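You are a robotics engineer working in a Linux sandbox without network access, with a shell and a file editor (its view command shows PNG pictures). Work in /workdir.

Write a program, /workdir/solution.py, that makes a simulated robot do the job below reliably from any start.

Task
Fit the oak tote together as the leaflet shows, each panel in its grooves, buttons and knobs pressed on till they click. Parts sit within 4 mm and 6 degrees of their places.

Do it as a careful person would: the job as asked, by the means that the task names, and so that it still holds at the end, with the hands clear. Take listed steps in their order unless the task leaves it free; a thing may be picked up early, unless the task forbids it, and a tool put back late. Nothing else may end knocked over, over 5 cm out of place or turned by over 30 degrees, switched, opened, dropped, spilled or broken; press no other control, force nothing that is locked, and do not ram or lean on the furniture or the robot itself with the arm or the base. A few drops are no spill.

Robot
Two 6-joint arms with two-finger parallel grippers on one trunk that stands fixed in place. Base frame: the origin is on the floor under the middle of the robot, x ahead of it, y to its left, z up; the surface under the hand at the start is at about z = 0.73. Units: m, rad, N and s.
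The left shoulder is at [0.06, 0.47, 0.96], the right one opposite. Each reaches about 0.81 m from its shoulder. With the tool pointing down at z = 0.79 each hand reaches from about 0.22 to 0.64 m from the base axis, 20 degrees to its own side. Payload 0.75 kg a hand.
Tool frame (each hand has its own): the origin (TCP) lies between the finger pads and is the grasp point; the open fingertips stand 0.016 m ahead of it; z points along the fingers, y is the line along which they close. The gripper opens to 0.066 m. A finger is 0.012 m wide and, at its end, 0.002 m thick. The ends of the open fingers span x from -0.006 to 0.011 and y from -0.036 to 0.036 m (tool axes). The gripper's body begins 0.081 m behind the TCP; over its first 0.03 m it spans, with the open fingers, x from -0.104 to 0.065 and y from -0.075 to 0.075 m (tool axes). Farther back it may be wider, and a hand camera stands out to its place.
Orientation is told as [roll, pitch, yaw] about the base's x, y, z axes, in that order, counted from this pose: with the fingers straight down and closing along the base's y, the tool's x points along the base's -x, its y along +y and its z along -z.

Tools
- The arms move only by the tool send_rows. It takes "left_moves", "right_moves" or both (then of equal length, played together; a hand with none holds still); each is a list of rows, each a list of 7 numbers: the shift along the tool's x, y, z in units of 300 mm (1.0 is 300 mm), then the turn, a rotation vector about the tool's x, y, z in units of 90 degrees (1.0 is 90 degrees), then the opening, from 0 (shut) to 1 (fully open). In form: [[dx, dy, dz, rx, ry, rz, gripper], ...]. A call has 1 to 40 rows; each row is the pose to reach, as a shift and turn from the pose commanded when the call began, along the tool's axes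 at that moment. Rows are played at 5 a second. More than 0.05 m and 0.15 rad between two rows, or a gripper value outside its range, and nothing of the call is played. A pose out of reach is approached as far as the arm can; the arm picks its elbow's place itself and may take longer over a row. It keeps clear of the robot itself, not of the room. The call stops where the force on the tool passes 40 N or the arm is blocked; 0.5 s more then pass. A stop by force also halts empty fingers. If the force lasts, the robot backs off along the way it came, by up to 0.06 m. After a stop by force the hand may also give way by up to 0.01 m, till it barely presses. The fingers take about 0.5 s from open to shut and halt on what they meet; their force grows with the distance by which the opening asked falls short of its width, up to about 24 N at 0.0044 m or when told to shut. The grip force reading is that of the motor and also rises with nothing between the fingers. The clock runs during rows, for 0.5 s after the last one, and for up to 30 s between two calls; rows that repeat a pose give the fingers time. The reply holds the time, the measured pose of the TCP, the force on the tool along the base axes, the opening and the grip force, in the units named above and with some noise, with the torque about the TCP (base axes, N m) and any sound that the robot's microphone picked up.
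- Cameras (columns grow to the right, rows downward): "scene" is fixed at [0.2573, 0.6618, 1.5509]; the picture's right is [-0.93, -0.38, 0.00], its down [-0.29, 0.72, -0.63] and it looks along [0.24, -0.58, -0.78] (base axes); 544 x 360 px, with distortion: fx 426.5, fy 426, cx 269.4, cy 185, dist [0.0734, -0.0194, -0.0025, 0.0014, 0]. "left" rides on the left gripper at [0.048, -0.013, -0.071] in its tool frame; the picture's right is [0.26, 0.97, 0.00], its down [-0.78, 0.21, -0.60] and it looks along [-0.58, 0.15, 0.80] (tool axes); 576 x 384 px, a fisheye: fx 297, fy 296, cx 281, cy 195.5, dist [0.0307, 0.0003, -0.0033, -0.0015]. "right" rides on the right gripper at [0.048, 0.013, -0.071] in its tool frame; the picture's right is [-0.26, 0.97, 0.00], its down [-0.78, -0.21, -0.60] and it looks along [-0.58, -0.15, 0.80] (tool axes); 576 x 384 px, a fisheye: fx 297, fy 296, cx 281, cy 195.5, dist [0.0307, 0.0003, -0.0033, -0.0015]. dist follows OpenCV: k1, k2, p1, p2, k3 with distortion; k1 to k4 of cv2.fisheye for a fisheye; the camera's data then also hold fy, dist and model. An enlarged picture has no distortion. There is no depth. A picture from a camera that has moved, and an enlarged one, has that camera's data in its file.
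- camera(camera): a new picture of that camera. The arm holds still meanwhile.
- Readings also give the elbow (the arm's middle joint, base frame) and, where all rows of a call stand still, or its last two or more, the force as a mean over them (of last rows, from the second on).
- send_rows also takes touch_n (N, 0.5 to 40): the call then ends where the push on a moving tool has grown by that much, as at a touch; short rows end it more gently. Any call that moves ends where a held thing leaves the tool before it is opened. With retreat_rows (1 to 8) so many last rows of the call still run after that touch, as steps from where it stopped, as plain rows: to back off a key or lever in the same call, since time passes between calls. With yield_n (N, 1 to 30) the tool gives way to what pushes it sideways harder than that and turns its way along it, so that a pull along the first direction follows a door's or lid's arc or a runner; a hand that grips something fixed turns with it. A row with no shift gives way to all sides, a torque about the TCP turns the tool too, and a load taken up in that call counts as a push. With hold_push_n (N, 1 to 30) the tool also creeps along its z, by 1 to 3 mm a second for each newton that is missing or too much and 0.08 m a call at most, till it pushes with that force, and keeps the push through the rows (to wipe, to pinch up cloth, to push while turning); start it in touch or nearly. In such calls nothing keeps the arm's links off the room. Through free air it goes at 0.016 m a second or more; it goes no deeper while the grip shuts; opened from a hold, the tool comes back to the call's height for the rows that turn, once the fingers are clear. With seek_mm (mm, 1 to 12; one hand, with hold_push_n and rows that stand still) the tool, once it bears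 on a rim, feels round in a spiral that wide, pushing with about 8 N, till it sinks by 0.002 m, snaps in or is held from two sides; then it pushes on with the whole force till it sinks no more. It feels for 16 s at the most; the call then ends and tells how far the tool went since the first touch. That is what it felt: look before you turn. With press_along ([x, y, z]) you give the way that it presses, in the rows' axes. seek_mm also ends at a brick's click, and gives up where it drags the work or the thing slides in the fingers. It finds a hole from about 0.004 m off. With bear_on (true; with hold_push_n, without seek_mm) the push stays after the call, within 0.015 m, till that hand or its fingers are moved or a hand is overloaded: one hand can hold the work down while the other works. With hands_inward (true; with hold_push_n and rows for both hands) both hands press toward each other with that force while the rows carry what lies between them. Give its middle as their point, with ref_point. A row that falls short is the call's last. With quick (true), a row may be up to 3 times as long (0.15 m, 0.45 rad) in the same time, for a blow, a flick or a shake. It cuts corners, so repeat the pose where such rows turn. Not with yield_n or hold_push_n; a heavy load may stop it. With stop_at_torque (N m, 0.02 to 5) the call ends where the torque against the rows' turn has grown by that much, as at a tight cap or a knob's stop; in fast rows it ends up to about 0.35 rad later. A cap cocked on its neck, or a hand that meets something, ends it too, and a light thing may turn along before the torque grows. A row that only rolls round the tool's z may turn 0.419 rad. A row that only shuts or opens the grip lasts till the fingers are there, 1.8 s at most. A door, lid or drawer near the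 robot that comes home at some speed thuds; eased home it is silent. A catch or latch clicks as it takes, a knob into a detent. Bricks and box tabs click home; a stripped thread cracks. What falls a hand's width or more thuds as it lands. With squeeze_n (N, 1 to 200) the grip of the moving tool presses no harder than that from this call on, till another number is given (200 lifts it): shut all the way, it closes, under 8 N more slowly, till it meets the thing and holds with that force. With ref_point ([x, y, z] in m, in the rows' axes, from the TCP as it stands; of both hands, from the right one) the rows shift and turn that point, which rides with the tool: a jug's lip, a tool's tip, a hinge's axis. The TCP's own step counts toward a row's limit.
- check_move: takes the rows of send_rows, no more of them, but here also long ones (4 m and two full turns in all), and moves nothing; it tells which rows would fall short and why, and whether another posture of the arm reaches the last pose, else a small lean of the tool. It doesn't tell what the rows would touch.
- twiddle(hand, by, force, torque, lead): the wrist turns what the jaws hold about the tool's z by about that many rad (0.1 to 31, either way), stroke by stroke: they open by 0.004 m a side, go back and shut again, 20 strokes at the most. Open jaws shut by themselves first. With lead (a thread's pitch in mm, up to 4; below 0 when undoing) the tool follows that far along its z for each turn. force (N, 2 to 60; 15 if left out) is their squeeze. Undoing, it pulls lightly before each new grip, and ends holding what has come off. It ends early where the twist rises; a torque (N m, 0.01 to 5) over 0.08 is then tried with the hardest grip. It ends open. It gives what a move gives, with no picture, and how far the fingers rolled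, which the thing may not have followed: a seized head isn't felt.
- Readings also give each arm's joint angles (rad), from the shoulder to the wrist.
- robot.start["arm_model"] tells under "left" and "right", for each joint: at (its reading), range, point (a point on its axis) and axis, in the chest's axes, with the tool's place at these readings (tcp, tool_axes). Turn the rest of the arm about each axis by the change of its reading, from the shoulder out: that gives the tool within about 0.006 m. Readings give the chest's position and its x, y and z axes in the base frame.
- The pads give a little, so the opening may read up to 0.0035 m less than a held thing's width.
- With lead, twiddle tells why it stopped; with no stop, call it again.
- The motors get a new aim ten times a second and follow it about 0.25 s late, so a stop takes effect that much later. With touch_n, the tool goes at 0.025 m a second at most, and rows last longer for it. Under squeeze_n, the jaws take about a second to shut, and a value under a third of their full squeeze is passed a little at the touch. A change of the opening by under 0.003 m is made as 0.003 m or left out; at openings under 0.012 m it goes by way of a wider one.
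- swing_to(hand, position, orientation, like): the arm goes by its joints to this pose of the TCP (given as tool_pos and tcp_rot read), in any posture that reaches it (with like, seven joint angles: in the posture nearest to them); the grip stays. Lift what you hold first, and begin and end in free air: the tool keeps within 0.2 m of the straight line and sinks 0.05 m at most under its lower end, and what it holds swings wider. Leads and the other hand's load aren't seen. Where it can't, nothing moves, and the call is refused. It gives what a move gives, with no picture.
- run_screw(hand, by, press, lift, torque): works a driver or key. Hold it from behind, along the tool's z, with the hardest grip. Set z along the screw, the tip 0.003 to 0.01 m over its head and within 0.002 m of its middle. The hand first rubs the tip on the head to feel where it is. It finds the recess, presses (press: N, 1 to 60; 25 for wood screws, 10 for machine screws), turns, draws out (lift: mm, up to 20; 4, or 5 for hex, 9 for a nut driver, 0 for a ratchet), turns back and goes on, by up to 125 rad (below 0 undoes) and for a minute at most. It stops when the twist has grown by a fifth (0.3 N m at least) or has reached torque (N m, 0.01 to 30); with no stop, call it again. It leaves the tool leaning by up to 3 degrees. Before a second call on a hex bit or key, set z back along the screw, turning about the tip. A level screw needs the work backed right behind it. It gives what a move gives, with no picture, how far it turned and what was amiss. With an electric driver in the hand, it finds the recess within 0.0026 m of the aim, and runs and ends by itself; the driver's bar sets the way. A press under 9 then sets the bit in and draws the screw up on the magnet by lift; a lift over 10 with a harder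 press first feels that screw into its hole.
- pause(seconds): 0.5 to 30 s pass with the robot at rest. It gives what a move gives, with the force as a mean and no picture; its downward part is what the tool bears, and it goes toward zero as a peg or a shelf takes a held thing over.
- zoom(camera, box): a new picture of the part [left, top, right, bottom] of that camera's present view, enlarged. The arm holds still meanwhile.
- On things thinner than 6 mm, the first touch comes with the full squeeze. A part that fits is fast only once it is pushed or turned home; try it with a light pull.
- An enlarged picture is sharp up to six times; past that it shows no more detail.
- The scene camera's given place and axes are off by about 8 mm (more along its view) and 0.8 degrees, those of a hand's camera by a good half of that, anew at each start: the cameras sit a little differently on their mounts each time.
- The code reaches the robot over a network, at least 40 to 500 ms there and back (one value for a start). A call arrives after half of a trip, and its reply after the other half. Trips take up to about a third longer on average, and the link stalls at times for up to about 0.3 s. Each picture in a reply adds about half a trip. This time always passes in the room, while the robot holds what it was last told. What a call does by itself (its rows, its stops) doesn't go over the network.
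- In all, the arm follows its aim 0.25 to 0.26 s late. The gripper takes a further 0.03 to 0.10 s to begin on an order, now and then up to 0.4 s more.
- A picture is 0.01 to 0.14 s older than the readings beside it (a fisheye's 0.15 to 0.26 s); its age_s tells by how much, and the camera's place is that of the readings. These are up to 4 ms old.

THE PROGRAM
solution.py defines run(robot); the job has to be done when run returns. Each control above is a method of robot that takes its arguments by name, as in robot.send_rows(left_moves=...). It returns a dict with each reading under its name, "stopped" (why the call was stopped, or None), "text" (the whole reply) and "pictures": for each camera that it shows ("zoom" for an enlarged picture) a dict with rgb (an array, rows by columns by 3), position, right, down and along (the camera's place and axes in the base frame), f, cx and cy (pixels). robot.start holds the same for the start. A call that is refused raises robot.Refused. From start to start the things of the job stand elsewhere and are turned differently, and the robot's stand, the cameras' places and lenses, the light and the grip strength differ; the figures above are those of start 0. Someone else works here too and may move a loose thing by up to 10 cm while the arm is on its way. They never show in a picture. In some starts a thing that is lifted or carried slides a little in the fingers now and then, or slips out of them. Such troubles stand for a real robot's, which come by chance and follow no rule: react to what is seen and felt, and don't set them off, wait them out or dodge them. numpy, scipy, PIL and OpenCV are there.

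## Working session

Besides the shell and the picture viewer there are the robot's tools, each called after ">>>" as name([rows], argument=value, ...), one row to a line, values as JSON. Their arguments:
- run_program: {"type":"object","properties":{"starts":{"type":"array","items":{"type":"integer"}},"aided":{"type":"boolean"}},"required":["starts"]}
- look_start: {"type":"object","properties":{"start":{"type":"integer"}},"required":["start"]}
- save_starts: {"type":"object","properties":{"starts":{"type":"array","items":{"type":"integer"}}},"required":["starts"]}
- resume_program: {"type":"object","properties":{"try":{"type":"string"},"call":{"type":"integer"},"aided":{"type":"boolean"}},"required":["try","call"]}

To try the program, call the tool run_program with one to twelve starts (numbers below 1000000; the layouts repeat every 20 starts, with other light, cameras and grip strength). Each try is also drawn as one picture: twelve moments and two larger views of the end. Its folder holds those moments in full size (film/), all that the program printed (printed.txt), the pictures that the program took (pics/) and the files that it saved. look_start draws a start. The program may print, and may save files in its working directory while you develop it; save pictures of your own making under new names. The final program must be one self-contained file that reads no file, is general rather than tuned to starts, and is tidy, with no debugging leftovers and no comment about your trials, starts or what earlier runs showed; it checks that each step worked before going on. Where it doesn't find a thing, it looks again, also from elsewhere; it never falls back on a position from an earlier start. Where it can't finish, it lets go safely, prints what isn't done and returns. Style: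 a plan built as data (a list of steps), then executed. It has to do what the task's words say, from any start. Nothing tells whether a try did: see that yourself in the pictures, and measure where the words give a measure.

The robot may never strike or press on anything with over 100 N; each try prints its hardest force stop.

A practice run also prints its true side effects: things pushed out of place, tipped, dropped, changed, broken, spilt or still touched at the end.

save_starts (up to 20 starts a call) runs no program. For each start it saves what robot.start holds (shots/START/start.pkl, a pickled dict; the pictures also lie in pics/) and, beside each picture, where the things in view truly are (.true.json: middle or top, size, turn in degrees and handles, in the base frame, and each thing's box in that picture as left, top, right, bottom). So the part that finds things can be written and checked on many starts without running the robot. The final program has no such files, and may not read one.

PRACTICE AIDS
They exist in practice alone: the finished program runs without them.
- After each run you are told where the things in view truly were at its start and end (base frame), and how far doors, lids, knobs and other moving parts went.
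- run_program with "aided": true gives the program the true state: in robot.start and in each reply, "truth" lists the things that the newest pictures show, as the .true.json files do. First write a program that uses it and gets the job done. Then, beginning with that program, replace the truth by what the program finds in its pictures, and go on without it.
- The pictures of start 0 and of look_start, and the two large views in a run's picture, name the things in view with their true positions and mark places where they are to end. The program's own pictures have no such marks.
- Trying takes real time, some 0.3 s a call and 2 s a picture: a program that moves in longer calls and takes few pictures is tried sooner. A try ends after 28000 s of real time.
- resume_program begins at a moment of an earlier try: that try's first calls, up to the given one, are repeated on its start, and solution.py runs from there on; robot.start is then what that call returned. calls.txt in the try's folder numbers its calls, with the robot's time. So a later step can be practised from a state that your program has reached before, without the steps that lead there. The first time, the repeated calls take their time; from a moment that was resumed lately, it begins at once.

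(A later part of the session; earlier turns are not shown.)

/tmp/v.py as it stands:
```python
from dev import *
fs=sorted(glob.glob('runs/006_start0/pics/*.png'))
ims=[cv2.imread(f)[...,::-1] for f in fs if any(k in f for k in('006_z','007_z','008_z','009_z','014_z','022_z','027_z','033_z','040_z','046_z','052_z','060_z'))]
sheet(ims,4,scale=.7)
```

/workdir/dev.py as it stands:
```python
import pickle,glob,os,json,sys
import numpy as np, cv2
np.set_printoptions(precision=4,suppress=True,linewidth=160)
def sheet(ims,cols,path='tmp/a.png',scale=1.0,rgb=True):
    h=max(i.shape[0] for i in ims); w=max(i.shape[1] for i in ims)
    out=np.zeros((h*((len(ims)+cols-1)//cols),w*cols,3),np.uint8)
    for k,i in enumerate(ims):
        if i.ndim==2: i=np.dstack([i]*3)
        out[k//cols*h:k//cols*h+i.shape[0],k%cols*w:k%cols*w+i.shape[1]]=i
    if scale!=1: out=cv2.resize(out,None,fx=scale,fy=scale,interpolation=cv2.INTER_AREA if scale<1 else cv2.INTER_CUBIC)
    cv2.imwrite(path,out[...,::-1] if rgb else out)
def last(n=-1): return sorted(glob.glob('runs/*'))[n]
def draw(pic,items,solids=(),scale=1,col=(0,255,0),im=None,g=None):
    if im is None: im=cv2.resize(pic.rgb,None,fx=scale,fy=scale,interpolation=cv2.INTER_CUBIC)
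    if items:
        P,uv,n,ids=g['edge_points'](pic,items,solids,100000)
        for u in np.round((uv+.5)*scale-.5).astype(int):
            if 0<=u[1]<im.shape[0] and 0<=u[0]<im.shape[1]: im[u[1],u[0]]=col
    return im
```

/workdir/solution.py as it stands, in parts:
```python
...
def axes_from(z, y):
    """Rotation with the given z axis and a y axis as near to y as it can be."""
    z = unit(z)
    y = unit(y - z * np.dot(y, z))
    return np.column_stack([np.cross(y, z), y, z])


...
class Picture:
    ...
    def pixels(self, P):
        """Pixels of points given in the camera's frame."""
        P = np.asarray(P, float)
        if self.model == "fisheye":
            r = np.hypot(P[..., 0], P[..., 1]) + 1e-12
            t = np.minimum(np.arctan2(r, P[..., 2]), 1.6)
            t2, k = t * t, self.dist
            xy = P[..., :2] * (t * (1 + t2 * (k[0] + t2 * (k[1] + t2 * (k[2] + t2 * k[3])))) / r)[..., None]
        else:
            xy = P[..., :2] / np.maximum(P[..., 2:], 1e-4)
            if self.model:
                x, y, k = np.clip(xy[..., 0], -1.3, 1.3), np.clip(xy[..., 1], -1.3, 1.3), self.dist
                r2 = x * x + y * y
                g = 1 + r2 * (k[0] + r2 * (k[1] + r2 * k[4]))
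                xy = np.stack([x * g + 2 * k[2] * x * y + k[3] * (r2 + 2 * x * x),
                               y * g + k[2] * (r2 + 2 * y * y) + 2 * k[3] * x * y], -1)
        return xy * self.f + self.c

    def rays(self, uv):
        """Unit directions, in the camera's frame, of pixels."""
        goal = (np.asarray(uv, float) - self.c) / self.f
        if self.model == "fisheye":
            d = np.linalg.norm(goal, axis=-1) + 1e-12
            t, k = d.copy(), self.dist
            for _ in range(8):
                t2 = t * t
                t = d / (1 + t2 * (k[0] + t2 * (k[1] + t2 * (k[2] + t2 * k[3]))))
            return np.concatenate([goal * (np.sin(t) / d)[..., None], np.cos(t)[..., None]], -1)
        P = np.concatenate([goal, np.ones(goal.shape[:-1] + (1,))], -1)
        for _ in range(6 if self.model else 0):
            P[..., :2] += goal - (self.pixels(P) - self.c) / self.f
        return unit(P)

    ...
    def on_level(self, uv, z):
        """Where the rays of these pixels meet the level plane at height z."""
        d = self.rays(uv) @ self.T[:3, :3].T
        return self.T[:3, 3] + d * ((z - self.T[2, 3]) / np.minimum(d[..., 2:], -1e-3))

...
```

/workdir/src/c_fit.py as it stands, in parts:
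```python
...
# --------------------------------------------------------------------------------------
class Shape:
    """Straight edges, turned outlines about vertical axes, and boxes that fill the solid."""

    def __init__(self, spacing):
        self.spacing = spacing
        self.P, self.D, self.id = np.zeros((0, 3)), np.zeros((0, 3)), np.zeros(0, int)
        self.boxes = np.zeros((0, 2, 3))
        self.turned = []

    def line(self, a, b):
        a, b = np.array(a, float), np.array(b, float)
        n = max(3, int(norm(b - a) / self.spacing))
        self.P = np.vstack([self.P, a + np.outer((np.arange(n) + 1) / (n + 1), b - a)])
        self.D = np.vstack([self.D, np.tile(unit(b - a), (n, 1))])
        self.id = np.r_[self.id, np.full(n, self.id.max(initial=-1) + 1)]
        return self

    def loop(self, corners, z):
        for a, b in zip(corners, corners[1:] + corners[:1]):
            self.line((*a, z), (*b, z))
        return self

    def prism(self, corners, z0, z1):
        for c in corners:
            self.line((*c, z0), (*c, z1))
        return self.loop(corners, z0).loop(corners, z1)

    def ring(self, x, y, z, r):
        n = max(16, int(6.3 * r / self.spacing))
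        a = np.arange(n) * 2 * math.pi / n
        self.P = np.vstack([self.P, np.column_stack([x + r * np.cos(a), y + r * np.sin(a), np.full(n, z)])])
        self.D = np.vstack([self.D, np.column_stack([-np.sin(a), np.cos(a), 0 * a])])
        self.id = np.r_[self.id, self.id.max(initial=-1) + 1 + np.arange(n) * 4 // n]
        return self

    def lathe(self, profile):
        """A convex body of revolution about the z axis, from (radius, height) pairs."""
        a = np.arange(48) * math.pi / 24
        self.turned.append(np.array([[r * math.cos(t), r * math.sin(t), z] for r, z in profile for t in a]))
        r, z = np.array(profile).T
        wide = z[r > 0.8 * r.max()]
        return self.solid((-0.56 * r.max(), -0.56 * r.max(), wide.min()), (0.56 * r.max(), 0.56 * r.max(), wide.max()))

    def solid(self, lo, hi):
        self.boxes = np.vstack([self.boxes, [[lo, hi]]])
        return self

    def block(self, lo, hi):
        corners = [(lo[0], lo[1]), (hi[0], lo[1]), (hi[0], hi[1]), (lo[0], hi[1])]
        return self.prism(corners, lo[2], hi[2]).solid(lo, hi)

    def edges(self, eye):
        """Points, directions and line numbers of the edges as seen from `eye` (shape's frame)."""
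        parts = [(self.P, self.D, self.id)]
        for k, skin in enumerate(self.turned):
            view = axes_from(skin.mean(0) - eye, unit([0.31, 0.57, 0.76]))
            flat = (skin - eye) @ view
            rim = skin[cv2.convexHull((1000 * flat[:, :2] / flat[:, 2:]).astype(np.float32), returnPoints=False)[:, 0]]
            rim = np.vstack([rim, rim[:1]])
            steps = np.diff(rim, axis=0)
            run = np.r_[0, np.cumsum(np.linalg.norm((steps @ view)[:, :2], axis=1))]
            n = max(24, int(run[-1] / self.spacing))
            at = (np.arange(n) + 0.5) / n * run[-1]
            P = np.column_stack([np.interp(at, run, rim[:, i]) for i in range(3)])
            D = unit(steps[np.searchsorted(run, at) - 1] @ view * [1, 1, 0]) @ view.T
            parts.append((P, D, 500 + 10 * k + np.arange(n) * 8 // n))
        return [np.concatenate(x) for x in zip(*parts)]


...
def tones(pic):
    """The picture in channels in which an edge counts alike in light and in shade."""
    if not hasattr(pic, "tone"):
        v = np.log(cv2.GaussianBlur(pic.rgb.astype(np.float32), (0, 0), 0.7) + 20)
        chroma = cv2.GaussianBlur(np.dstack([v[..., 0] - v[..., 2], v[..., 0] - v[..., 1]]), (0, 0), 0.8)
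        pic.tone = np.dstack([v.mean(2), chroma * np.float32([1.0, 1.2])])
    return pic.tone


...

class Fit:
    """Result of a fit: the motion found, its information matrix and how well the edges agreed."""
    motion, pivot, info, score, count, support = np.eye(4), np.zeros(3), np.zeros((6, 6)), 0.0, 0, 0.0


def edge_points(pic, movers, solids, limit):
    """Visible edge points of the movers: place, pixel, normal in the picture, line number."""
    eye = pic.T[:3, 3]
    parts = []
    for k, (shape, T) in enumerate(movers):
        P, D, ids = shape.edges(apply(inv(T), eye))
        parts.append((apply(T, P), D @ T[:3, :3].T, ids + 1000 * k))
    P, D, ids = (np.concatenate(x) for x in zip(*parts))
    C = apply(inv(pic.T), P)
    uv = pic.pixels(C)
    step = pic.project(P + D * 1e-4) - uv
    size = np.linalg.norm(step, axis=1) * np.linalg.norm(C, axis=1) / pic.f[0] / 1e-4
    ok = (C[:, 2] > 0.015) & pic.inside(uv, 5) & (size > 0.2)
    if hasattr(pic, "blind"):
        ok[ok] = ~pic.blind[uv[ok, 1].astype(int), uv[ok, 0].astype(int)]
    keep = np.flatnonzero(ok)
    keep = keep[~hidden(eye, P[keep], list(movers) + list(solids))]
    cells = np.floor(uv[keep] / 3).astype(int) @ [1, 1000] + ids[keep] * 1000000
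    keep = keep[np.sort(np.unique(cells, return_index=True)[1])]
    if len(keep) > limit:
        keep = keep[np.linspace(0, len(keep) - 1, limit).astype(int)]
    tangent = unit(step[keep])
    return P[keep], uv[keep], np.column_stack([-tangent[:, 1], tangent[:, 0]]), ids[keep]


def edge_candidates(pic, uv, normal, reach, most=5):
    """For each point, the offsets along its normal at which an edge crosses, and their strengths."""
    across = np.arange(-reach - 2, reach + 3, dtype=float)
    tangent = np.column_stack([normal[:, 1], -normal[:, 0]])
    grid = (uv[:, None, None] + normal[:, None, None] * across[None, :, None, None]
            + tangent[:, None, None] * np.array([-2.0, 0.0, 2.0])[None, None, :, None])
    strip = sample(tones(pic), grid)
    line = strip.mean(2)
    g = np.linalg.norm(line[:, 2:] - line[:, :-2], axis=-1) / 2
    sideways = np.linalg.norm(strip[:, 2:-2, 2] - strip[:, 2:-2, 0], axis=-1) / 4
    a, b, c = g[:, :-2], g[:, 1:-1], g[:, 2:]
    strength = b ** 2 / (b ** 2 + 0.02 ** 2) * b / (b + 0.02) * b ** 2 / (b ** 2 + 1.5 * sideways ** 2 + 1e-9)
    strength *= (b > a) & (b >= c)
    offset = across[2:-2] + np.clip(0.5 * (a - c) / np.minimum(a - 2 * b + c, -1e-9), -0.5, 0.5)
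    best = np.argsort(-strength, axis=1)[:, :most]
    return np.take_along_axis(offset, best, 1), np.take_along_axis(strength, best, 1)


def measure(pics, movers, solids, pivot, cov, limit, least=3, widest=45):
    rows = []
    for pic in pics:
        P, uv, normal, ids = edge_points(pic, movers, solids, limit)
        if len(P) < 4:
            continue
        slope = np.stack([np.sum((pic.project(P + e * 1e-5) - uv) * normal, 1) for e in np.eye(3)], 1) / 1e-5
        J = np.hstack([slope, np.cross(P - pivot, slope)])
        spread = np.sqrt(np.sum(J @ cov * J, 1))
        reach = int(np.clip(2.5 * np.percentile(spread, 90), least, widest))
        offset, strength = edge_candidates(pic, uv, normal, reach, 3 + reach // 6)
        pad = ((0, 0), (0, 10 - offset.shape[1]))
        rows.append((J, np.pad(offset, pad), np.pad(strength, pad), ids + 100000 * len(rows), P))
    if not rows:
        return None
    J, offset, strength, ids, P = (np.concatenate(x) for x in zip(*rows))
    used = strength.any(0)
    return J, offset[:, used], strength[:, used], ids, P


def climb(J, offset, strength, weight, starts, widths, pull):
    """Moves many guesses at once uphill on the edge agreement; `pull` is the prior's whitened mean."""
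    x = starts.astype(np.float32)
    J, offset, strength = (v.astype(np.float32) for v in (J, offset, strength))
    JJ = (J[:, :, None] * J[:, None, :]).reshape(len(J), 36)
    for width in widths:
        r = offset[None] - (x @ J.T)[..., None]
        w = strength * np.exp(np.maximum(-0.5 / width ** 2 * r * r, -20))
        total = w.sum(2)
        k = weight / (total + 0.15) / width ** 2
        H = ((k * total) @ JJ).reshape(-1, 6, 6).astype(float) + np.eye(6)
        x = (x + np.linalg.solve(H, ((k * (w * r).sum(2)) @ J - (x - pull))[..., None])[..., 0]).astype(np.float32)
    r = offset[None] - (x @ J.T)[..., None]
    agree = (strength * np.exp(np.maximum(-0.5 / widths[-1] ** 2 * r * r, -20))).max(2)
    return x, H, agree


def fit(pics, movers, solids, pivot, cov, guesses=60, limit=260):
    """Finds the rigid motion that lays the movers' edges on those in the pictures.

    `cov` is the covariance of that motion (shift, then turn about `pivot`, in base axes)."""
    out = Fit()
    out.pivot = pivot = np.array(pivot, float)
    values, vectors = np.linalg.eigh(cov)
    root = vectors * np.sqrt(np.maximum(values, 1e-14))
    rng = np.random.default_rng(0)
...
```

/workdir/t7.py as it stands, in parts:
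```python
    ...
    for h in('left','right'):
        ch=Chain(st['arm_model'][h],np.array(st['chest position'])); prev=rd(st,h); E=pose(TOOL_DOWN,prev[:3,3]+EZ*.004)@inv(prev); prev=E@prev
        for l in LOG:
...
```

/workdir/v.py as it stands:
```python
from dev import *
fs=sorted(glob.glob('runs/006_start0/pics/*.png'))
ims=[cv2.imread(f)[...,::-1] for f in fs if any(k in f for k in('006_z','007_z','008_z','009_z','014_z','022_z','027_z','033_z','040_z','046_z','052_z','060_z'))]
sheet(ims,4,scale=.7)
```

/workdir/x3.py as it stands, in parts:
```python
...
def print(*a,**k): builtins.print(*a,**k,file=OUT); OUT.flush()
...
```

```bash
cd /workdir && mkdir -p old && cp -r src old/src1 && mv t?.py fing*.py x?.py v.py old/ && cat > src/a_geom.py <<'E'
import itertools
import math

import cv2
import numpy as np
from scipy import ndimage
from scipy.spatial import ConvexHull
from scipy.spatial.transform import Rotation

# --------------------------------------------------------------------------------------
# Poses (4 x 4 matrices, metres) and cameras
# --------------------------------------------------------------------------------------
EX, EY, EZ = np.eye(3)
MM = 0.001
DEG = math.pi / 180
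TOOL_DOWN = np.diag([-1.0, 1.0, -1.0])


def unit(v):
    v = np.asarray(v, float)
    return v / (np.linalg.norm(v, axis=-1, keepdims=True) + 1e-12)


def norm(v):
    return float(np.linalg.norm(v))


def wrap(angle, period=2 * math.pi):
    return (angle + period / 2) % period - period / 2


def rot(vec):
    return cv2.Rodrigues(np.asarray(vec, float).reshape(3, 1))[0]


def about(axis, angles):
    """Rotations about the x, y or z axis (0, 1, 2) for an array of angles."""
    angles = np.asarray(angles, float)
    R = np.zeros(angles.shape + (3, 3))
    i, j = (axis + 1) % 3, (axis + 2) % 3
    R[..., axis, axis] = 1
    R[..., i, i] = R[..., j, j] = np.cos(angles)
    R[..., j, i] = np.sin(angles)
    R[..., i, j] = -R[..., j, i]
    return R


def rotvec(R):
    return Rotation.from_matrix(R[..., :3, :3]).as_rotvec()


def pose(R=None, p=(0, 0, 0)):
    """A pose, or an array of poses, from rotations and places."""
    R, p = np.eye(3) if R is None else R[..., :3, :3], np.asarray(p, float)
    T = np.zeros(np.broadcast_shapes(R.shape[:-2], p.shape[:-1]) + (4, 4))
    T[..., :3, :3], T[..., :3, 3], T[..., 3, 3] = R, p, 1
    return T


def shift(x=0.0, y=0.0, z=0.0):
    return pose(None, (x, y, z))


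def upright(p, yaw=0.0):
    return pose(about(2, yaw), p)


def moved(T, d):
    return pose(T, T[..., :3, 3] + d)


def inv(T):
    R = np.swapaxes(T[..., :3, :3], -1, -2)
    return pose(R, -(R @ T[..., :3, 3:])[..., 0])


def apply(T, pts):
    return np.asarray(pts, float) @ T[:3, :3].T + T[:3, 3]


def twist(v, pivot=np.zeros(3)):
    """The motion that turns by v[3:] about the pivot and shifts it by v[:3]."""
    R = rot(v[3:])
    return pose(R, v[:3] + pivot - R @ pivot)


def untwist(T, pivot=np.zeros(3)):
    return np.r_[apply(T, pivot) - pivot, rotvec(T)]


def yaw_of(T):
    return math.atan2(T[1, 0], T[0, 0])


def turn_between(A, B):
    return np.arccos(np.clip((np.sum(A[..., :3, :3] * B[..., :3, :3], (-1, -2)) - 1) / 2, -1, 1))


def blend(A, B, s):
    return pose(A[:3, :3] @ rot(s * rotvec(A[:3, :3].T @ B[:3, :3])), (1 - s) * A[:3, 3] + s * B[:3, 3])


def axes_from(z, y):
    """Rotation with the given z axis and a y axis as near to y as it can be."""
    z = unit(z)
    y = unit(y - z * np.dot(y, z))
    return np.column_stack([np.cross(y, z), y, z])


def nearest_rotation(M):
    U, _, Vt = np.linalg.svd(M)
    return U @ Vt


def spread(shifts, turns, axes=np.eye(3)):
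    """Covariance of a motion from its standard deviations, in mm and degrees, along the given axes."""
    A = np.kron(np.eye(2), axes[:3, :3])
    return A @ np.diag(np.r_[np.ones(3) * shifts * MM, np.ones(3) * turns * DEG] ** 2) @ A.T


class Picture:
    """One picture with its lens; `told` is the camera's pose as the robot gives it, `T` the corrected one."""

    def __init__(self, data):
        self.rgb = np.ascontiguousarray(data["rgb"])
        self.h, self.w = self.rgb.shape[:2]
        self.f = np.array([data["f"], data.get("fy", data["f"])], float)
        self.c = np.array([data["cx"], data["cy"]], float)
        self.fisheye = np.array(data["dist"], float) if data.get("model") == "fisheye" else None
        self.told = pose(nearest_rotation(np.column_stack([data["right"], data["down"], data["along"]])),
                         data["position"])
        self.T = self.told.copy()
        self.screens = []
        self.tones = None

    def bent(self, t):
        k, t2 = self.fisheye, t * t
        return 1 + t2 * (k[0] + t2 * (k[1] + t2 * (k[2] + t2 * k[3])))

    def pixels(self, P):
        """Pixels of points given in the camera's frame."""
        P = np.asarray(P, float)
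        if self.fisheye is None:
            return P[..., :2] / np.maximum(P[..., 2:], 1e-4) * self.f + self.c
        r = np.hypot(P[..., 0], P[..., 1]) + 1e-12
        t = np.minimum(np.arctan2(r, P[..., 2]), 1.6)
        return P[..., :2] * (t * self.bent(t) / r)[..., None] * self.f + self.c

    def rays(self, uv):
        """Unit directions, in the camera's frame, of pixels."""
        flat = (np.asarray(uv, float) - self.c) / self.f
        if self.fisheye is None:
            return unit(np.concatenate([flat, np.ones(flat.shape[:-1] + (1,))], -1))
        t = d = np.linalg.norm(flat, axis=-1) + 1e-12
        for _ in range(8):
            t = d / self.bent(t)
        return np.concatenate([flat * (np.sin(t) / d)[..., None], np.cos(t)[..., None]], -1)

    def project(self, pts):
        return self.pixels(apply(inv(self.T), pts))

    def on_level(self, uv, z):
        """Where the rays of these pixels meet the level plane at height z."""
        d = self.rays(uv) @ self.T[:3, :3].T
        return self.T[:3, 3] + d * ((z - self.T[2, 3]) / np.minimum(d[..., 2:], -1e-3))

    def inside(self, uv, margin=0):
        return ((uv[..., 0] >= margin) & (uv[..., 0] <= self.w - 1 - margin)
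                & (uv[..., 1] >= margin) & (uv[..., 1] <= self.h - 1 - margin))

    def tone(self):
        """The picture in channels in which an edge counts alike in light and in shade."""
        if self.tones is None:
            v = np.log(cv2.GaussianBlur(self.rgb.astype(np.float32), (0, 0), 0.7) + 20)
            chroma = cv2.GaussianBlur(np.dstack([v[..., 0] - v[..., 2], v[..., 0] - v[..., 1]]), (0, 0), 0.8)
            self.tones = np.dstack([v.mean(2), chroma * np.float32([1.0, 1.2])])
        return self.tones
E
cat > src/b_kin.py <<'E'


# --------------------------------------------------------------------------------------
# Kinematics of one arm (waist, shoulder, elbow, ball wrist) and distances between boxes
# --------------------------------------------------------------------------------------
JOINTS = [0, 1, 3, 4, 5, 6]


class Chain:
    """All methods take arrays of postures or poses as well as single ones."""

    def __init__(self, model, chest):
        at = np.array(model["at"])[JOINTS]
        points = np.array(model["point"])[JOINTS] + chest
        axes = unit(np.array(model["axis"])[JOINTS])
        self.range = np.array(model["range"])[JOINTS]
        self.shoulder = points[1]
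        self.upper, self.fore = norm(points[2] - points[1]), norm(points[4] - points[2])
        self.hand = norm(np.array(model["tcp"]) + chest - points[4])
        self.crank = math.asin(np.dot(np.cross(EZ, unit(points[2] - points[1])), axes[1])) - at[1]
        self.sense = float(np.sign(axes[0][2]))

    def frames(self, q):
        """Poses of the forearm (at the elbow) and of the tool, and the six joints' axes."""
        q = np.asarray(q, float)
        R0 = about(2, self.sense * q[..., 0])
        R1 = R0 @ about(1, q[..., 1] + self.crank)
        R2 = R0 @ about(1, q[..., 1] + q[..., 2])
        R3 = R2 @ about(2, self.sense * q[..., 3])
        R4 = R3 @ about(1, q[..., 4])
        R5 = R4 @ about(2, self.sense * q[..., 5])
        elbow = self.shoulder + R1[..., 2] * self.upper
        tcp = elbow + R2[..., 2] * self.fore + R5[..., 2] * self.hand
        axes = [R0[..., 2] * self.sense, R0[..., 1], R0[..., 1], R2[..., 2] * self.sense, R3[..., 1],
                R4[..., 2] * self.sense]
        return pose(R2, elbow), pose(R5, tcp), np.stack(axes, -2)

    def tool(self, q):
        return self.frames(q)[1]

    def jacobian(self, q):
        """How each joint moves the tool: shift of the TCP and turn, in base axes."""
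        fore, tool, axes = self.frames(q)
        wrist = tool[:3, 3] - tool[:3, 2] * self.hand
        points = np.array([self.shoulder, self.shoulder, fore[:3, 3], wrist, wrist, wrist])
        return np.vstack([np.cross(axes, tool[:3, 3] - points).T, axes.T])

    def solve(self, T):
        """Joint angles for tool poses; a pose beyond reach gives a straight elbow."""
        w = T[..., :3, 3] - self.hand * T[..., :3, 2] - self.shoulder
        a, b = self.upper, self.fore
        d = np.clip(np.linalg.norm(w, axis=-1), 0.05, a + b - 1e-9)
        bend = math.pi - np.arccos((a * a + b * b - d * d) / (2 * a * b))
        lean = (np.arctan2(np.hypot(w[..., 0], w[..., 1]), w[..., 2])
                - np.arccos((a * a + d * d - b * b) / (2 * a * d)))
        heading = np.arctan2(w[..., 1], w[..., 0])
        M = np.swapaxes(about(2, heading) @ about(1, lean + bend), -1, -2) @ T[..., :3, :3]
        return np.stack([heading * self.sense, lean - self.crank, bend + self.crank,
                         np.arctan2(M[..., 1, 2], M[..., 0, 2]) * self.sense, np.arccos(np.clip(M[..., 2, 2], -1, 1)),
                         np.arctan2(M[..., 2, 1], -M[..., 2, 0]) * self.sense], -1)

    def room(self, q):
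        """The angle left to the nearest joint limit, straight elbow or straight wrist."""
        limits = np.minimum(q - self.range[:, 0], self.range[:, 1] - q).min(-1) - 0.04
        return np.minimum(limits, np.minimum(q[..., 2] - self.crank - 0.22, q[..., 4] - 0.22))


class Boxes:
    """Oriented boxes: poses T (..., n, 4, 4) and half sizes (n, 3)."""

    def __init__(self, T=np.zeros((0, 4, 4)), half=np.zeros((0, 3))):
        self.T, self.half = T, half

    @staticmethod
    def between(corners):
        """From pairs of lowest and highest corners."""
        corners = np.array(corners, float).reshape(-1, 2, 3)
        return Boxes(pose(None, corners.mean(1)), np.abs(corners[:, 1] - corners[:, 0]) / 2)

    def at(self, T):
        return Boxes(T[..., None, :, :] @ self.T, self.half)

    def __add__(self, other):
        lead = np.broadcast_shapes(self.T.shape[:-3], other.T.shape[:-3])
        return Boxes(np.concatenate([np.broadcast_to(b.T, lead + b.T.shape[-3:]) for b in (self, other)], -3),
                     np.vstack([self.half, other.half]))

    def bounds(self):
        return self.T[..., :3, 3], (np.abs(self.T[..., :3, :3]) @ self.half[..., None])[..., 0]

    def gap(self, fixed, most=0.03):
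        """Least distance (up to `most`) to the fixed boxes, for each placing of these boxes."""
        flat = Boxes(self.T.reshape((-1,) + self.T.shape[-3:]), self.half)
        (c, e), (fc, fe) = flat.bounds(), fixed.bounds()
        out = np.full(len(c), most)
        near = np.ones(c.shape[:2] + (len(fc),), bool)
        for k in range(3):
            near &= np.abs(c[:, :, None, k] - fc[:, k]) < e[:, :, None, k] + (fe[:, k] + most)
        m, i, j = np.nonzero(near)
        if len(m):
            X = inv(fixed.T)[j] @ flat.T[m, i]
            R, t, a, b = X[:, :3, :3], X[:, :3, 3], fixed.half[j], self.half[i]
            Q = np.abs(R)
            best = np.maximum((np.abs(t) - a - np.einsum("nij,nj->ni", Q, b)).max(1),
                              (np.abs(np.einsum("nij,ni->nj", R, t)) - b - np.einsum("nij,ni->nj", Q, a)).max(1))
            nxt, prv = [1, 2, 0], [2, 0, 1]
            across = (np.abs(t[:, prv, None] * R[:, nxt] - t[:, nxt, None] * R[:, prv])
                      - a[:, nxt, None] * Q[:, prv] - a[:, prv, None] * Q[:, nxt]
                      - b[:, None, nxt] * Q[:, :, prv] - b[:, None, prv] * Q[:, :, nxt])
            size = np.sqrt(np.maximum(1 - R * R, 1e-9))
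            np.minimum.at(out, m, np.maximum(best, np.where(size > 0.05, across / size, -1).max((1, 2))))
        return out.reshape(self.T.shape[:-3])
E
python - <<'E'
s=open('/workdir/src/c_fit.py').read()
a=s.index('class Shape:'); b=s.index('def edge_candidates')
new='''class Shape:
    """Edges to be seen, convex pieces that hide what lies behind them, and boxes to keep clear of."""

    def __init__(self, spacing):
        self.spacing = spacing
        self.P, self.D, self.id = np.zeros((0, 3)), np.zeros((0, 3)), np.zeros(0, int)
        self.cores = np.zeros((0, 2, 3))
        self.hulls, self.skins = [], []
        self.bulk = Boxes()
        self.extent = np.zeros((0, 3))

    def add(self, P, D, ids):
        self.P, self.D = np.vstack([self.P, P]), np.vstack([self.D, D])
        self.id = np.r_[self.id, self.id.max(initial=-1) + 1 + ids]
        return self

    def line(self, a, b):
        a, b = np.array(a, float), np.array(b, float)
        n = max(3, int(norm(b - a) / self.spacing))
        return self.add(a + np.outer((np.arange(n) + 1) / (n + 1), b - a), np.tile(unit(b - a), (n, 1)),
                        np.zeros(n, int))

    def loop(self, corners, z):
        for a, b in zip(corners, corners[1:] + corners[:1]):
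            self.line((*a, z), (*b, z))
        return self

    def prism(self, corners, z0, z1):
        for c in corners:
            self.line((*c, z0), (*c, z1))
        return self.loop(corners, z0).loop(corners, z1)

    def ring(self, x, y, z, r):
        n = max(16, int(6.3 * r / self.spacing))
        a = np.arange(n) * 2 * math.pi / n
        return self.add(np.column_stack([x + r * np.cos(a), y + r * np.sin(a), np.full(n, z)]),
                        np.column_stack([-np.sin(a), np.cos(a), 0 * a]), np.arange(n) * 4 // n)

    def hull(self, points):
        planes = ConvexHull(points).equations
        self.hulls.append(planes[np.unique(np.round(planes, 4), axis=0, return_index=True)[1]])
        self.extent = np.vstack([self.extent, points])
        return self

    def lathe(self, profile):
        """A convex body of revolution about the z axis, from (radius, height) pairs."""
        a = np.arange(48) * math.pi / 24
        skin = np.array([[r * math.cos(t), r * math.sin(t), z] for r, z in profile for t in a])
        self.skins.append(skin)
        return self.hull(skin[::4])

    def core(self, lo, hi):
        self.cores = np.vstack([self.cores, [[lo, hi]]])
        self.extent = np.vstack([self.extent, list(itertools.product(*zip(lo, hi)))])
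        return self

    def fill(self, lo, hi):
        self.bulk += Boxes.between([lo, hi])
        return self

    def block(self, lo, hi):
        corners = [(lo[0], lo[1]), (hi[0], lo[1]), (hi[0], hi[1]), (lo[0], hi[1])]
        return self.prism(corners, lo[2], hi[2]).core(lo, hi).fill(lo, hi)

    def edges(self, eye):
        """Points, directions and line numbers of the edges as seen from `eye` (shape's frame)."""
        parts = [(self.P, self.D, self.id)]
        for k, skin in enumerate(self.skins):
            view = axes_from(skin.mean(0) - eye, unit([0.31, 0.57, 0.76]))
            flat = (skin - eye) @ view
            rim = skin[cv2.convexHull((1000 * flat[:, :2] / flat[:, 2:]).astype(np.float32), returnPoints=False)[:, 0]]
            rim = np.vstack([rim, rim[:1]])
            steps = np.diff(rim, axis=0)
            run = np.r_[0, np.cumsum(np.linalg.norm((steps @ view)[:, :2], axis=1))]
            n = max(24, int(run[-1] / self.spacing))
            at = (np.arange(n) + 0.5) / n * run[-1]
            P = np.column_stack([np.interp(at, run, rim[:, i]) for i in range(3)])
            D = unit(steps[np.searchsorted(run, at) - 1] @ view * [1, 1, 0]) @ view.T
            parts.append((P, D, 500 + 10 * k + np.arange(n) * 8 // n))
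        return [np.concatenate(x) for x in zip(*parts)]


def square(x, y, hx, hy=None):
    hy = hx if hy is None else hy
    return [(x - hx, y - hy), (x + hx, y - hy), (x + hx, y + hy), (x - hx, y + hy)]


def hidden(eye, pts, solids, slack=0.4 * MM):
    """Which points are hidden from the eye by these (shape, pose) pairs."""
    out = np.zeros(len(pts), bool)
    for shape, T in solids:
        Ti = inv(T)
        o = apply(Ti, eye)
        d = apply(Ti, pts) - o
        d[np.abs(d) < 1e-9] = 1e-9
        if len(shape.cores):
            t0 = (shape.cores[:, 0] + slack - o)[:, None] / d
            t1 = (shape.cores[:, 1] - slack - o)[:, None] / d
            enter, leave = np.minimum(t0, t1).max(2), np.maximum(t0, t1).min(2)
            out |= ((enter < leave) & (enter < 1) & (leave > 0)).any(0)
        for planes in shape.hulls:
            rate = d @ planes[:, :3].T
            t = -(planes[:, :3] @ o + planes[:, 3] + slack) / np.where(np.abs(rate) < 1e-12, 1e-12, rate)
            enter, leave = np.where(rate < 0, t, -1).max(1), np.where(rate < 0, 9, t).min(1)
            out |= (enter < leave) & (enter < 1) & (leave > 0)
    return out


def in_view(pic, solids):
    """The solids that may show in the picture."""
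    Ti, out = inv(pic.T), []
    for shape, T in solids:
        if len(shape.extent):
            C = apply(Ti @ T, shape.extent)
            uv = pic.pixels(C)
            if (C[:, 2] > 0).any() and (uv.max(0) > 0).all() and (uv.min(0) < (pic.w, pic.h)).all():
                out.append((shape, T))
    return out


def sample(image, uv):
    flat = uv.reshape(len(uv), -1, 2).astype(np.float32)
    out = cv2.remap(image, flat, None, cv2.INTER_LINEAR, borderMode=cv2.BORDER_REPLICATE)
    return out.reshape(uv.shape[:-1] + image.shape[2:])


def edge_points(pic, movers, solids, limit):
    """Visible edge points of the movers: place, pixel, normal in the picture, line number."""
    eye = pic.T[:3, 3]
    parts = []
    for k, (shape, T) in enumerate(movers):
        P, D, ids = shape.edges(apply(inv(T), eye))
        parts.append((apply(T, P), D @ T[:3, :3].T, ids + 1000 * k))
    P, D, ids = (np.concatenate(x) for x in zip(*parts))
    C = apply(inv(pic.T), P)
    uv = pic.pixels(C)
    step = pic.project(P + D * 1e-4) - uv
    size = np.linalg.norm(step, axis=1) * np.linalg.norm(C, axis=1) / pic.f[0] / 1e-4
    keep = np.flatnonzero((C[:, 2] > 0.015) & pic.inside(uv, 5) & (size > 0.2))
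    cells = np.floor(uv[keep] / 3).astype(int) @ [1, 1000] + ids[keep] * 1000000
    keep = keep[np.sort(np.unique(cells, return_index=True)[1])]
    keep = keep[~hidden(eye, P[keep], movers)]
    keep = keep[~hidden(eye, P[keep], solids + [(s, pic.T @ T) for s, T in pic.screens])]
    if len(keep) > limit:
        keep = keep[np.linspace(0, len(keep) - 1, limit).astype(int)]
    tangent = unit(step[keep])
    return P[keep], uv[keep], np.column_stack([-tangent[:, 1], tangent[:, 0]]), ids[keep]


'''
s=s[:a]+new+s[b:]
s=s.replace('sample(tones(pic), grid)','sample(pic.tone(), grid)')
a=s.index('def measure'); b=s.index('def climb')
s=s[:a]+'''def measure(views, movers, pivot, cov, limit, least):
    """For the visible edge points: how a motion shifts them, and where edges were found beside them."""
    rows = []
    for pic, solids in views:
        P, uv, normal, ids = edge_points(pic, movers, solids, limit)
        if len(P) < 4:
            continue
        slope = np.stack([np.sum((pic.project(P + e * 1e-5) - uv) * normal, 1) for e in np.eye(3)], 1) / 1e-5
        J = np.hstack([slope, np.cross(P - pivot, slope)])
        reach = int(np.clip(2.5 * np.percentile(np.sqrt(np.sum(J @ cov * J, 1)), 90), least, 45))
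        offset, strength = edge_candidates(pic, uv, normal, reach, 3 + reach // 6)
        pad = ((0, 0), (0, 10 - offset.shape[1]))
        rows.append((J, np.pad(offset, pad), np.pad(strength, pad), ids + 100000 * len(rows)))
    if not rows:
        return None
    J, offset, strength, ids = (np.concatenate(x) for x in zip(*rows))
    used = strength.any(0)
    return (J, offset[:, used], strength[:, used], ids) if used.any() else None


'''+s[b:]
a=s.index('def fit(')
s=s[:a]+'''class Fit:
    """Finds the rigid motion that lays the movers' edges on those in the pictures.

    `cov` is the covariance of that motion (shift, then turn about `pivot`, in base axes).
    `score` is the share of the edges that were found, `support` their amount, `info` the inverse covariance."""

    def __init__(self, pics, movers, solids, pivot, cov, guesses=60, limit=260):
        self.pivot = pivot = np.array(pivot, float)
        self.motion, self.twist, self.info, self.cov = np.eye(4), np.zeros(6), np.zeros((6, 6)), cov
        self.score = self.support = self.surprise = 0.0
        views = [(pic, in_view(pic, solids)) for pic in pics]
        values, vectors = np.linalg.eigh(cov)
        root = vectors * np.sqrt(np.maximum(values, 1e-14))
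        total = np.zeros(6)
        for stage in range(3):
            now = twist(total, pivot)
            data = measure(views, [(s, now @ T) for s, T in movers], pivot + total[:3],
                           cov * (1, 0.01, 0)[stage], limit * (1, 2, 2)[stage], (4, 5, 3)[stage])
            if data is None:
                return
            J, offset, strength, ids = data
            _, index, counts = np.unique(ids, return_inverse=True, return_counts=True)
            weight = (1 / np.sqrt(counts[index])).astype(np.float32)
            J, pull = J @ root, np.linalg.solve(root, -total)
            starts, widths = np.zeros((1, 6)), (1.5, 1.2, 1.0, 1.0) if stage == 1 else (1.0, 0.8, 0.8, 0.8)
            if stage == 0:
                starts = np.random.default_rng(0).normal(size=(guesses, 6)) * np.linspace(0, 1.2, guesses)[:, None]
                widths = np.geomspace(np.clip(0.35 * np.median(np.linalg.norm(J, axis=1)), 1.5, 6), 1.1, 9)
            x, H, agree = climb(J, offset, strength, weight, starts, widths, pull)
            best = int(np.argmax(agree @ weight - 0.25 * np.sum((x - pull) ** 2, 1)))
            step = root @ x[best]
            total = np.r_[total[:3] + step[:3], rotvec(rot(step[3:]) @ rot(total[3:]))]
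        unroot = np.linalg.inv(root)
        self.motion, self.twist = twist(total, pivot), total
        self.info = unroot.T @ (H[best] - np.eye(6)) @ unroot
        self.cov = root @ np.linalg.inv(H[best]) @ root.T
        self.support = float(agree[best] @ weight)
        self.score, self.surprise = self.support / float(weight.sum()), norm(unroot @ total)
'''
open('/workdir/src/c_fit.py','w').write(s)
E
cat > src/d_kit.py <<'E'


# --------------------------------------------------------------------------------------
# The kit's parts and the hand
# --------------------------------------------------------------------------------------
POST_HALF, TENON_HALF, TENON_LENGTH, PEG_RADIUS = 12.9 * MM, 5.8 * MM, 16.2 * MM, 4.7 * MM
GROOVE_HALF, GROOVE_DEPTH = 3.35 * MM, 5.8 * MM
CORNER_BODY, CORNER_TOP, TALL_BODY, TALL_TOP = 71.2 * MM, 80.8 * MM, 139.6 * MM, 168.8 * MM
PANEL_HALF = np.array([49.9, 2.9, 34.6]) * MM
BAR_HALF, BAR_NECK, BAR_HOLE = np.array([73, 13, 9.6]) * MM, 43.5 * MM, 5 * MM
BASE_HALF, BOARD, HOLE_HALF, PITCH = np.array([78, 136]) * MM, 19.5 * MM, 6.4 * MM, 116 * MM
MAT = 9.2 * MM
BUTTON_PROFILE = np.array([(12, 0), (15, 2), (16, 6), (16, 12), (14, 16), (8, 18)]) * MM
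KNOB_PROFILE = np.array([(12, 0), (13, 1), (13, 20), (11, 25), (6, 28)]) * MM
HOLES = [(x * PITCH / 2, y * PITCH) for x in (-1, 1) for y in (-1, 0, 1)]


def post_shape(grooves, body, top):
    """Origin at the shoulder above the tenon; `grooves` numbers the sides, counted from +x."""
    h, w, d, t, r = POST_HALF, GROOVE_HALF, GROOVE_DEPTH, TENON_HALF, PEG_RADIUS
    shape, outline = Shape(2 * MM), []
    for k in range(4):
        R = about(2, k * math.pi / 2)
        side = [(h, -h), (h, -w), (h - d, -w), (h - d, w), (h, w)] if k in grooves else [(h, -h)]
        outline += [tuple(R[:2, :2] @ p) for p in side]
        for a, b in [(-h, -w), (w, h)] if k in grooves else [(-h, h)]:
            corners = np.array([R @ (h - d - MM, a, 0), R @ (h, b, body)])
            shape.core(corners.min(0), corners.max(0))
    shape.prism(outline, 0, body).core((d - h, d - h, 0), (h - d, h - d, body)).fill((-h, -h, 0), (h, h, body))
    shape.block((-t, -t, -TENON_LENGTH), (t, t, 0))
    return shape.lathe([(r, body), (r, top - MM), (r - MM, top)]).fill((-r, -r, body), (r, r, top))


def bar_shape():
    shape, (x, y, z) = Shape(2 * MM), BAR_HALF
    for side in (-1, 1):
        lo, hi = sorted((side * BAR_NECK, side * x))
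        shape.block((lo, -y, -z), (hi, y, z))
        for face in (-z, z):
            shape.ring(side * PITCH / 2, 0, face, BAR_HOLE)
    return shape.core((-BAR_NECK, 2 * MM - y, 2 * MM - z), (BAR_NECK, y - 2 * MM, z - 2 * MM)).fill(
        (-BAR_NECK, -y, -z), (BAR_NECK, y, z))


def cap_shape(profile):
    """A button or knob; origin in the middle of its underside."""
    shape, (r, h) = Shape(1.5 * MM).lathe(profile), profile.max(0)
    slab = Boxes.between([(-0.92 * r, -0.39 * r, 0), (0.92 * r, 0.39 * r, h)])
    for k in range(4):
        shape.bulk += slab.at(upright((0, 0, 0), k * math.pi / 4))
    return shape


def board_shape(half, holes, hole):
    """Origin in the middle of the top face."""
    shape = Shape(4 * MM).block((-half[0], -half[1], -BOARD), (half[0], half[1], 0))
    shape.spacing = 1.5 * MM
    for x, y in holes:
        shape.loop(square(x, y, hole), 0)
    return shape


def rack_shape():
    """Origin on the mat under the middle of the row of panels."""
    shape = Shape(2 * MM)
    cuts = [-129.5] + [-115 + 46 * k + side * 3.5 for k in range(6) for side in (-1, 1)] + [129.5]
    for y in (-34.8, 34.8):
        for a, b in zip(cuts[::2], cuts[1::2]):
            shape.block(np.array([a, y - 8.3, 0]) * MM, np.array([b, y + 8.3, 21]) * MM)
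    shape.bulk = Boxes.between(np.array([[(-129.5, y - 8.3, 0), (129.5, y + 8.3, 21)] for y in (-34.8, 34.8)]) * MM)
    return shape


SHAPES = {
    "base": board_shape(BASE_HALF, HOLES, HOLE_HALF),
    "stand": board_shape(np.array([110.2, 54.4]) * MM, [(x * 85 * MM, y * 33 * MM) for x in (-1, 0, 1) for y in (-1, 1)],
                         6.8 * MM),
    "rack": rack_shape(),
    "tall post": post_shape((0, 2), TALL_BODY, TALL_TOP),
    "corner post": post_shape((0, 1), CORNER_BODY, CORNER_TOP),
    "panel": Shape(3 * MM).block(-PANEL_HALF, PANEL_HALF),
    "bar": bar_shape(),
    "button": cap_shape(BUTTON_PROFILE),
    "knob": cap_shape(KNOB_PROFILE),
}

FULL_GAP = 66 * MM
FINGER_BOXES = np.array([[(-5, 0, 8), (11, 5, 16)], [(-8, 0, -2), (12, 9.5, 8)], [(-12, 0, -13), (15, 14.5, -2)],
                         [(-20, 0, -33), (22, 24, -13)], [(-29, 0, -73), (29, 30, -33)]]) * MM
FINGER_CORNERS = np.array([(-1.1, 0, 16), (8.5, 0, 16), (8.5, 2.2, 16), (-1.1, 2.2, 16), (14.4, 14.5, -13),
                           (-21.3, 5.5, -40), (-28, 6.5, -48), (28, 6.5, -50), (21, 24, -33), (-19, 24, -33),
                           (26, 30, -72), (-24, 30, -72), (26, 7, -72), (-24, 7, -72)]) * MM
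FINGER_EDGES = np.array([[(-1.1, 0, 16), (8.5, 0, 16)], [(-1.1, 0, 16), (-21.3, 5.5, -40)],
                         [(8.5, 2.15, 16), (14.4, 14.5, -13)]]) * MM
FINGERS = [Shape(MM).hull(FINGER_CORNERS * (1, side, 1)) for side in (-1, 1)]
BODY_BOXES = np.array([[(-25, -77, -103), (28, 77, -72)], [(36, -28, -92), (67, 28, -66)],
                       [(20, -25, -112), (55, 25, -80)], [(-106, -27, -135), (-20, 27, -82)],
                       [(-40, -42, -230), (40, 42, -100)]]) * MM
FOREARM = Boxes.between([(-0.035, -0.035, 0), (0.035, 0.035, 0.3)])


def finger_boxes(gap):
    one = FINGER_BOXES + (0, gap / 2, 0)
    return Boxes.between([one, one * (1, -1, 1)])


def hand_boxes(gap):
    return finger_boxes(gap) + Boxes.between(BODY_BOXES)


def finger_edges(gap):
    shape = Shape(MM)
    for side in (-1, 1):
        for a, b in (FINGER_EDGES + (0, gap / 2, 0)) * (1, side, 1):
            shape.line(a, b)
    return shape


class Thing:
    """A part or fixture and where it is taken to be."""

    def __init__(self, kind, T):
        self.kind, self.shape, self.T = kind, SHAPES[kind], T
        self.placed = False

    def middle(self):
        return apply(self.T, (self.shape.extent.min(0) + self.shape.extent.max(0)) / 2)

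    def size(self):
        return norm(np.ptp(self.shape.extent, axis=0))

    def solid(self):
        return self.shape, self.T
E
cat > load.py <<'E'
from dev import *
for _f in sorted(glob.glob('/workdir/src/*.py')): exec(compile(open(_f).read(),_f,'exec'))
E
export OMP_NUM_THREADS=1 OPENBLAS_NUM_THREADS=1; python - <<'E'
from load import *
import time
st=pickle.load(open('shots/0/start.pkl','rb')); ch=Chain(st['arm_model']['right'],np.array(st['chest position']))
q=np.array(st['right_joint angles'])[JOINTS]; print(ch.tool(q),st['right_tool_pos'],ch.solve(ch.tool(q))-q,ch.room(q),ch.crank,ch.sense)
Q=q+np.random.randn(1000,6)*.3; t=time.time(); T=ch.tool(Q); print(np.abs(ch.solve(T)-Q)[ch.room(Q)>0].max(),time.time()-t)
W=SHAPES['base'].bulk.at(shift(.4,0,.9))+SHAPES['tall post'].bulk.at(shift(.3,0,.9)); t=time.time(); g=hand_boxes(.066).at(T).gap(W); print(time.time()-t,(g<0).mean(),g.shape,hand_boxes(.066).at(T[0]).gap(W))
print({k:(len(s.P),[len(h) for h in s.hulls]) for k,s in SHAPES.items()},[len(h) for h in FINGERS[0].hulls])
E
```

```text
[[-1.     -0.0061 -0.0076  0.2834]
 [-0.0059  0.9999 -0.0145 -0.0461]
 [ 0.0077 -0.0145 -0.9999  1.0471]
 [ 0.      0.      0.      1.    ]] [0.2841, -0.0463, 1.0472] [ 0. -0. -0. -0.  0.  0.] 0.42611000000000004 0.1960058475870769 1.0
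3.1415926535897944 0.001959562301635742
0.023678064346313477 0.18 (1000,) -0.030520373160870872
{'base': (636, []), 'stand': (560, []), 'rack': (1848, []), 'tall post': (1016, [26]), 'corner post': (608, [26]), 'panel': (236, []), 'bar': (352, []), 'button': (0, [62]), 'knob': (0, [50])} [15]
```

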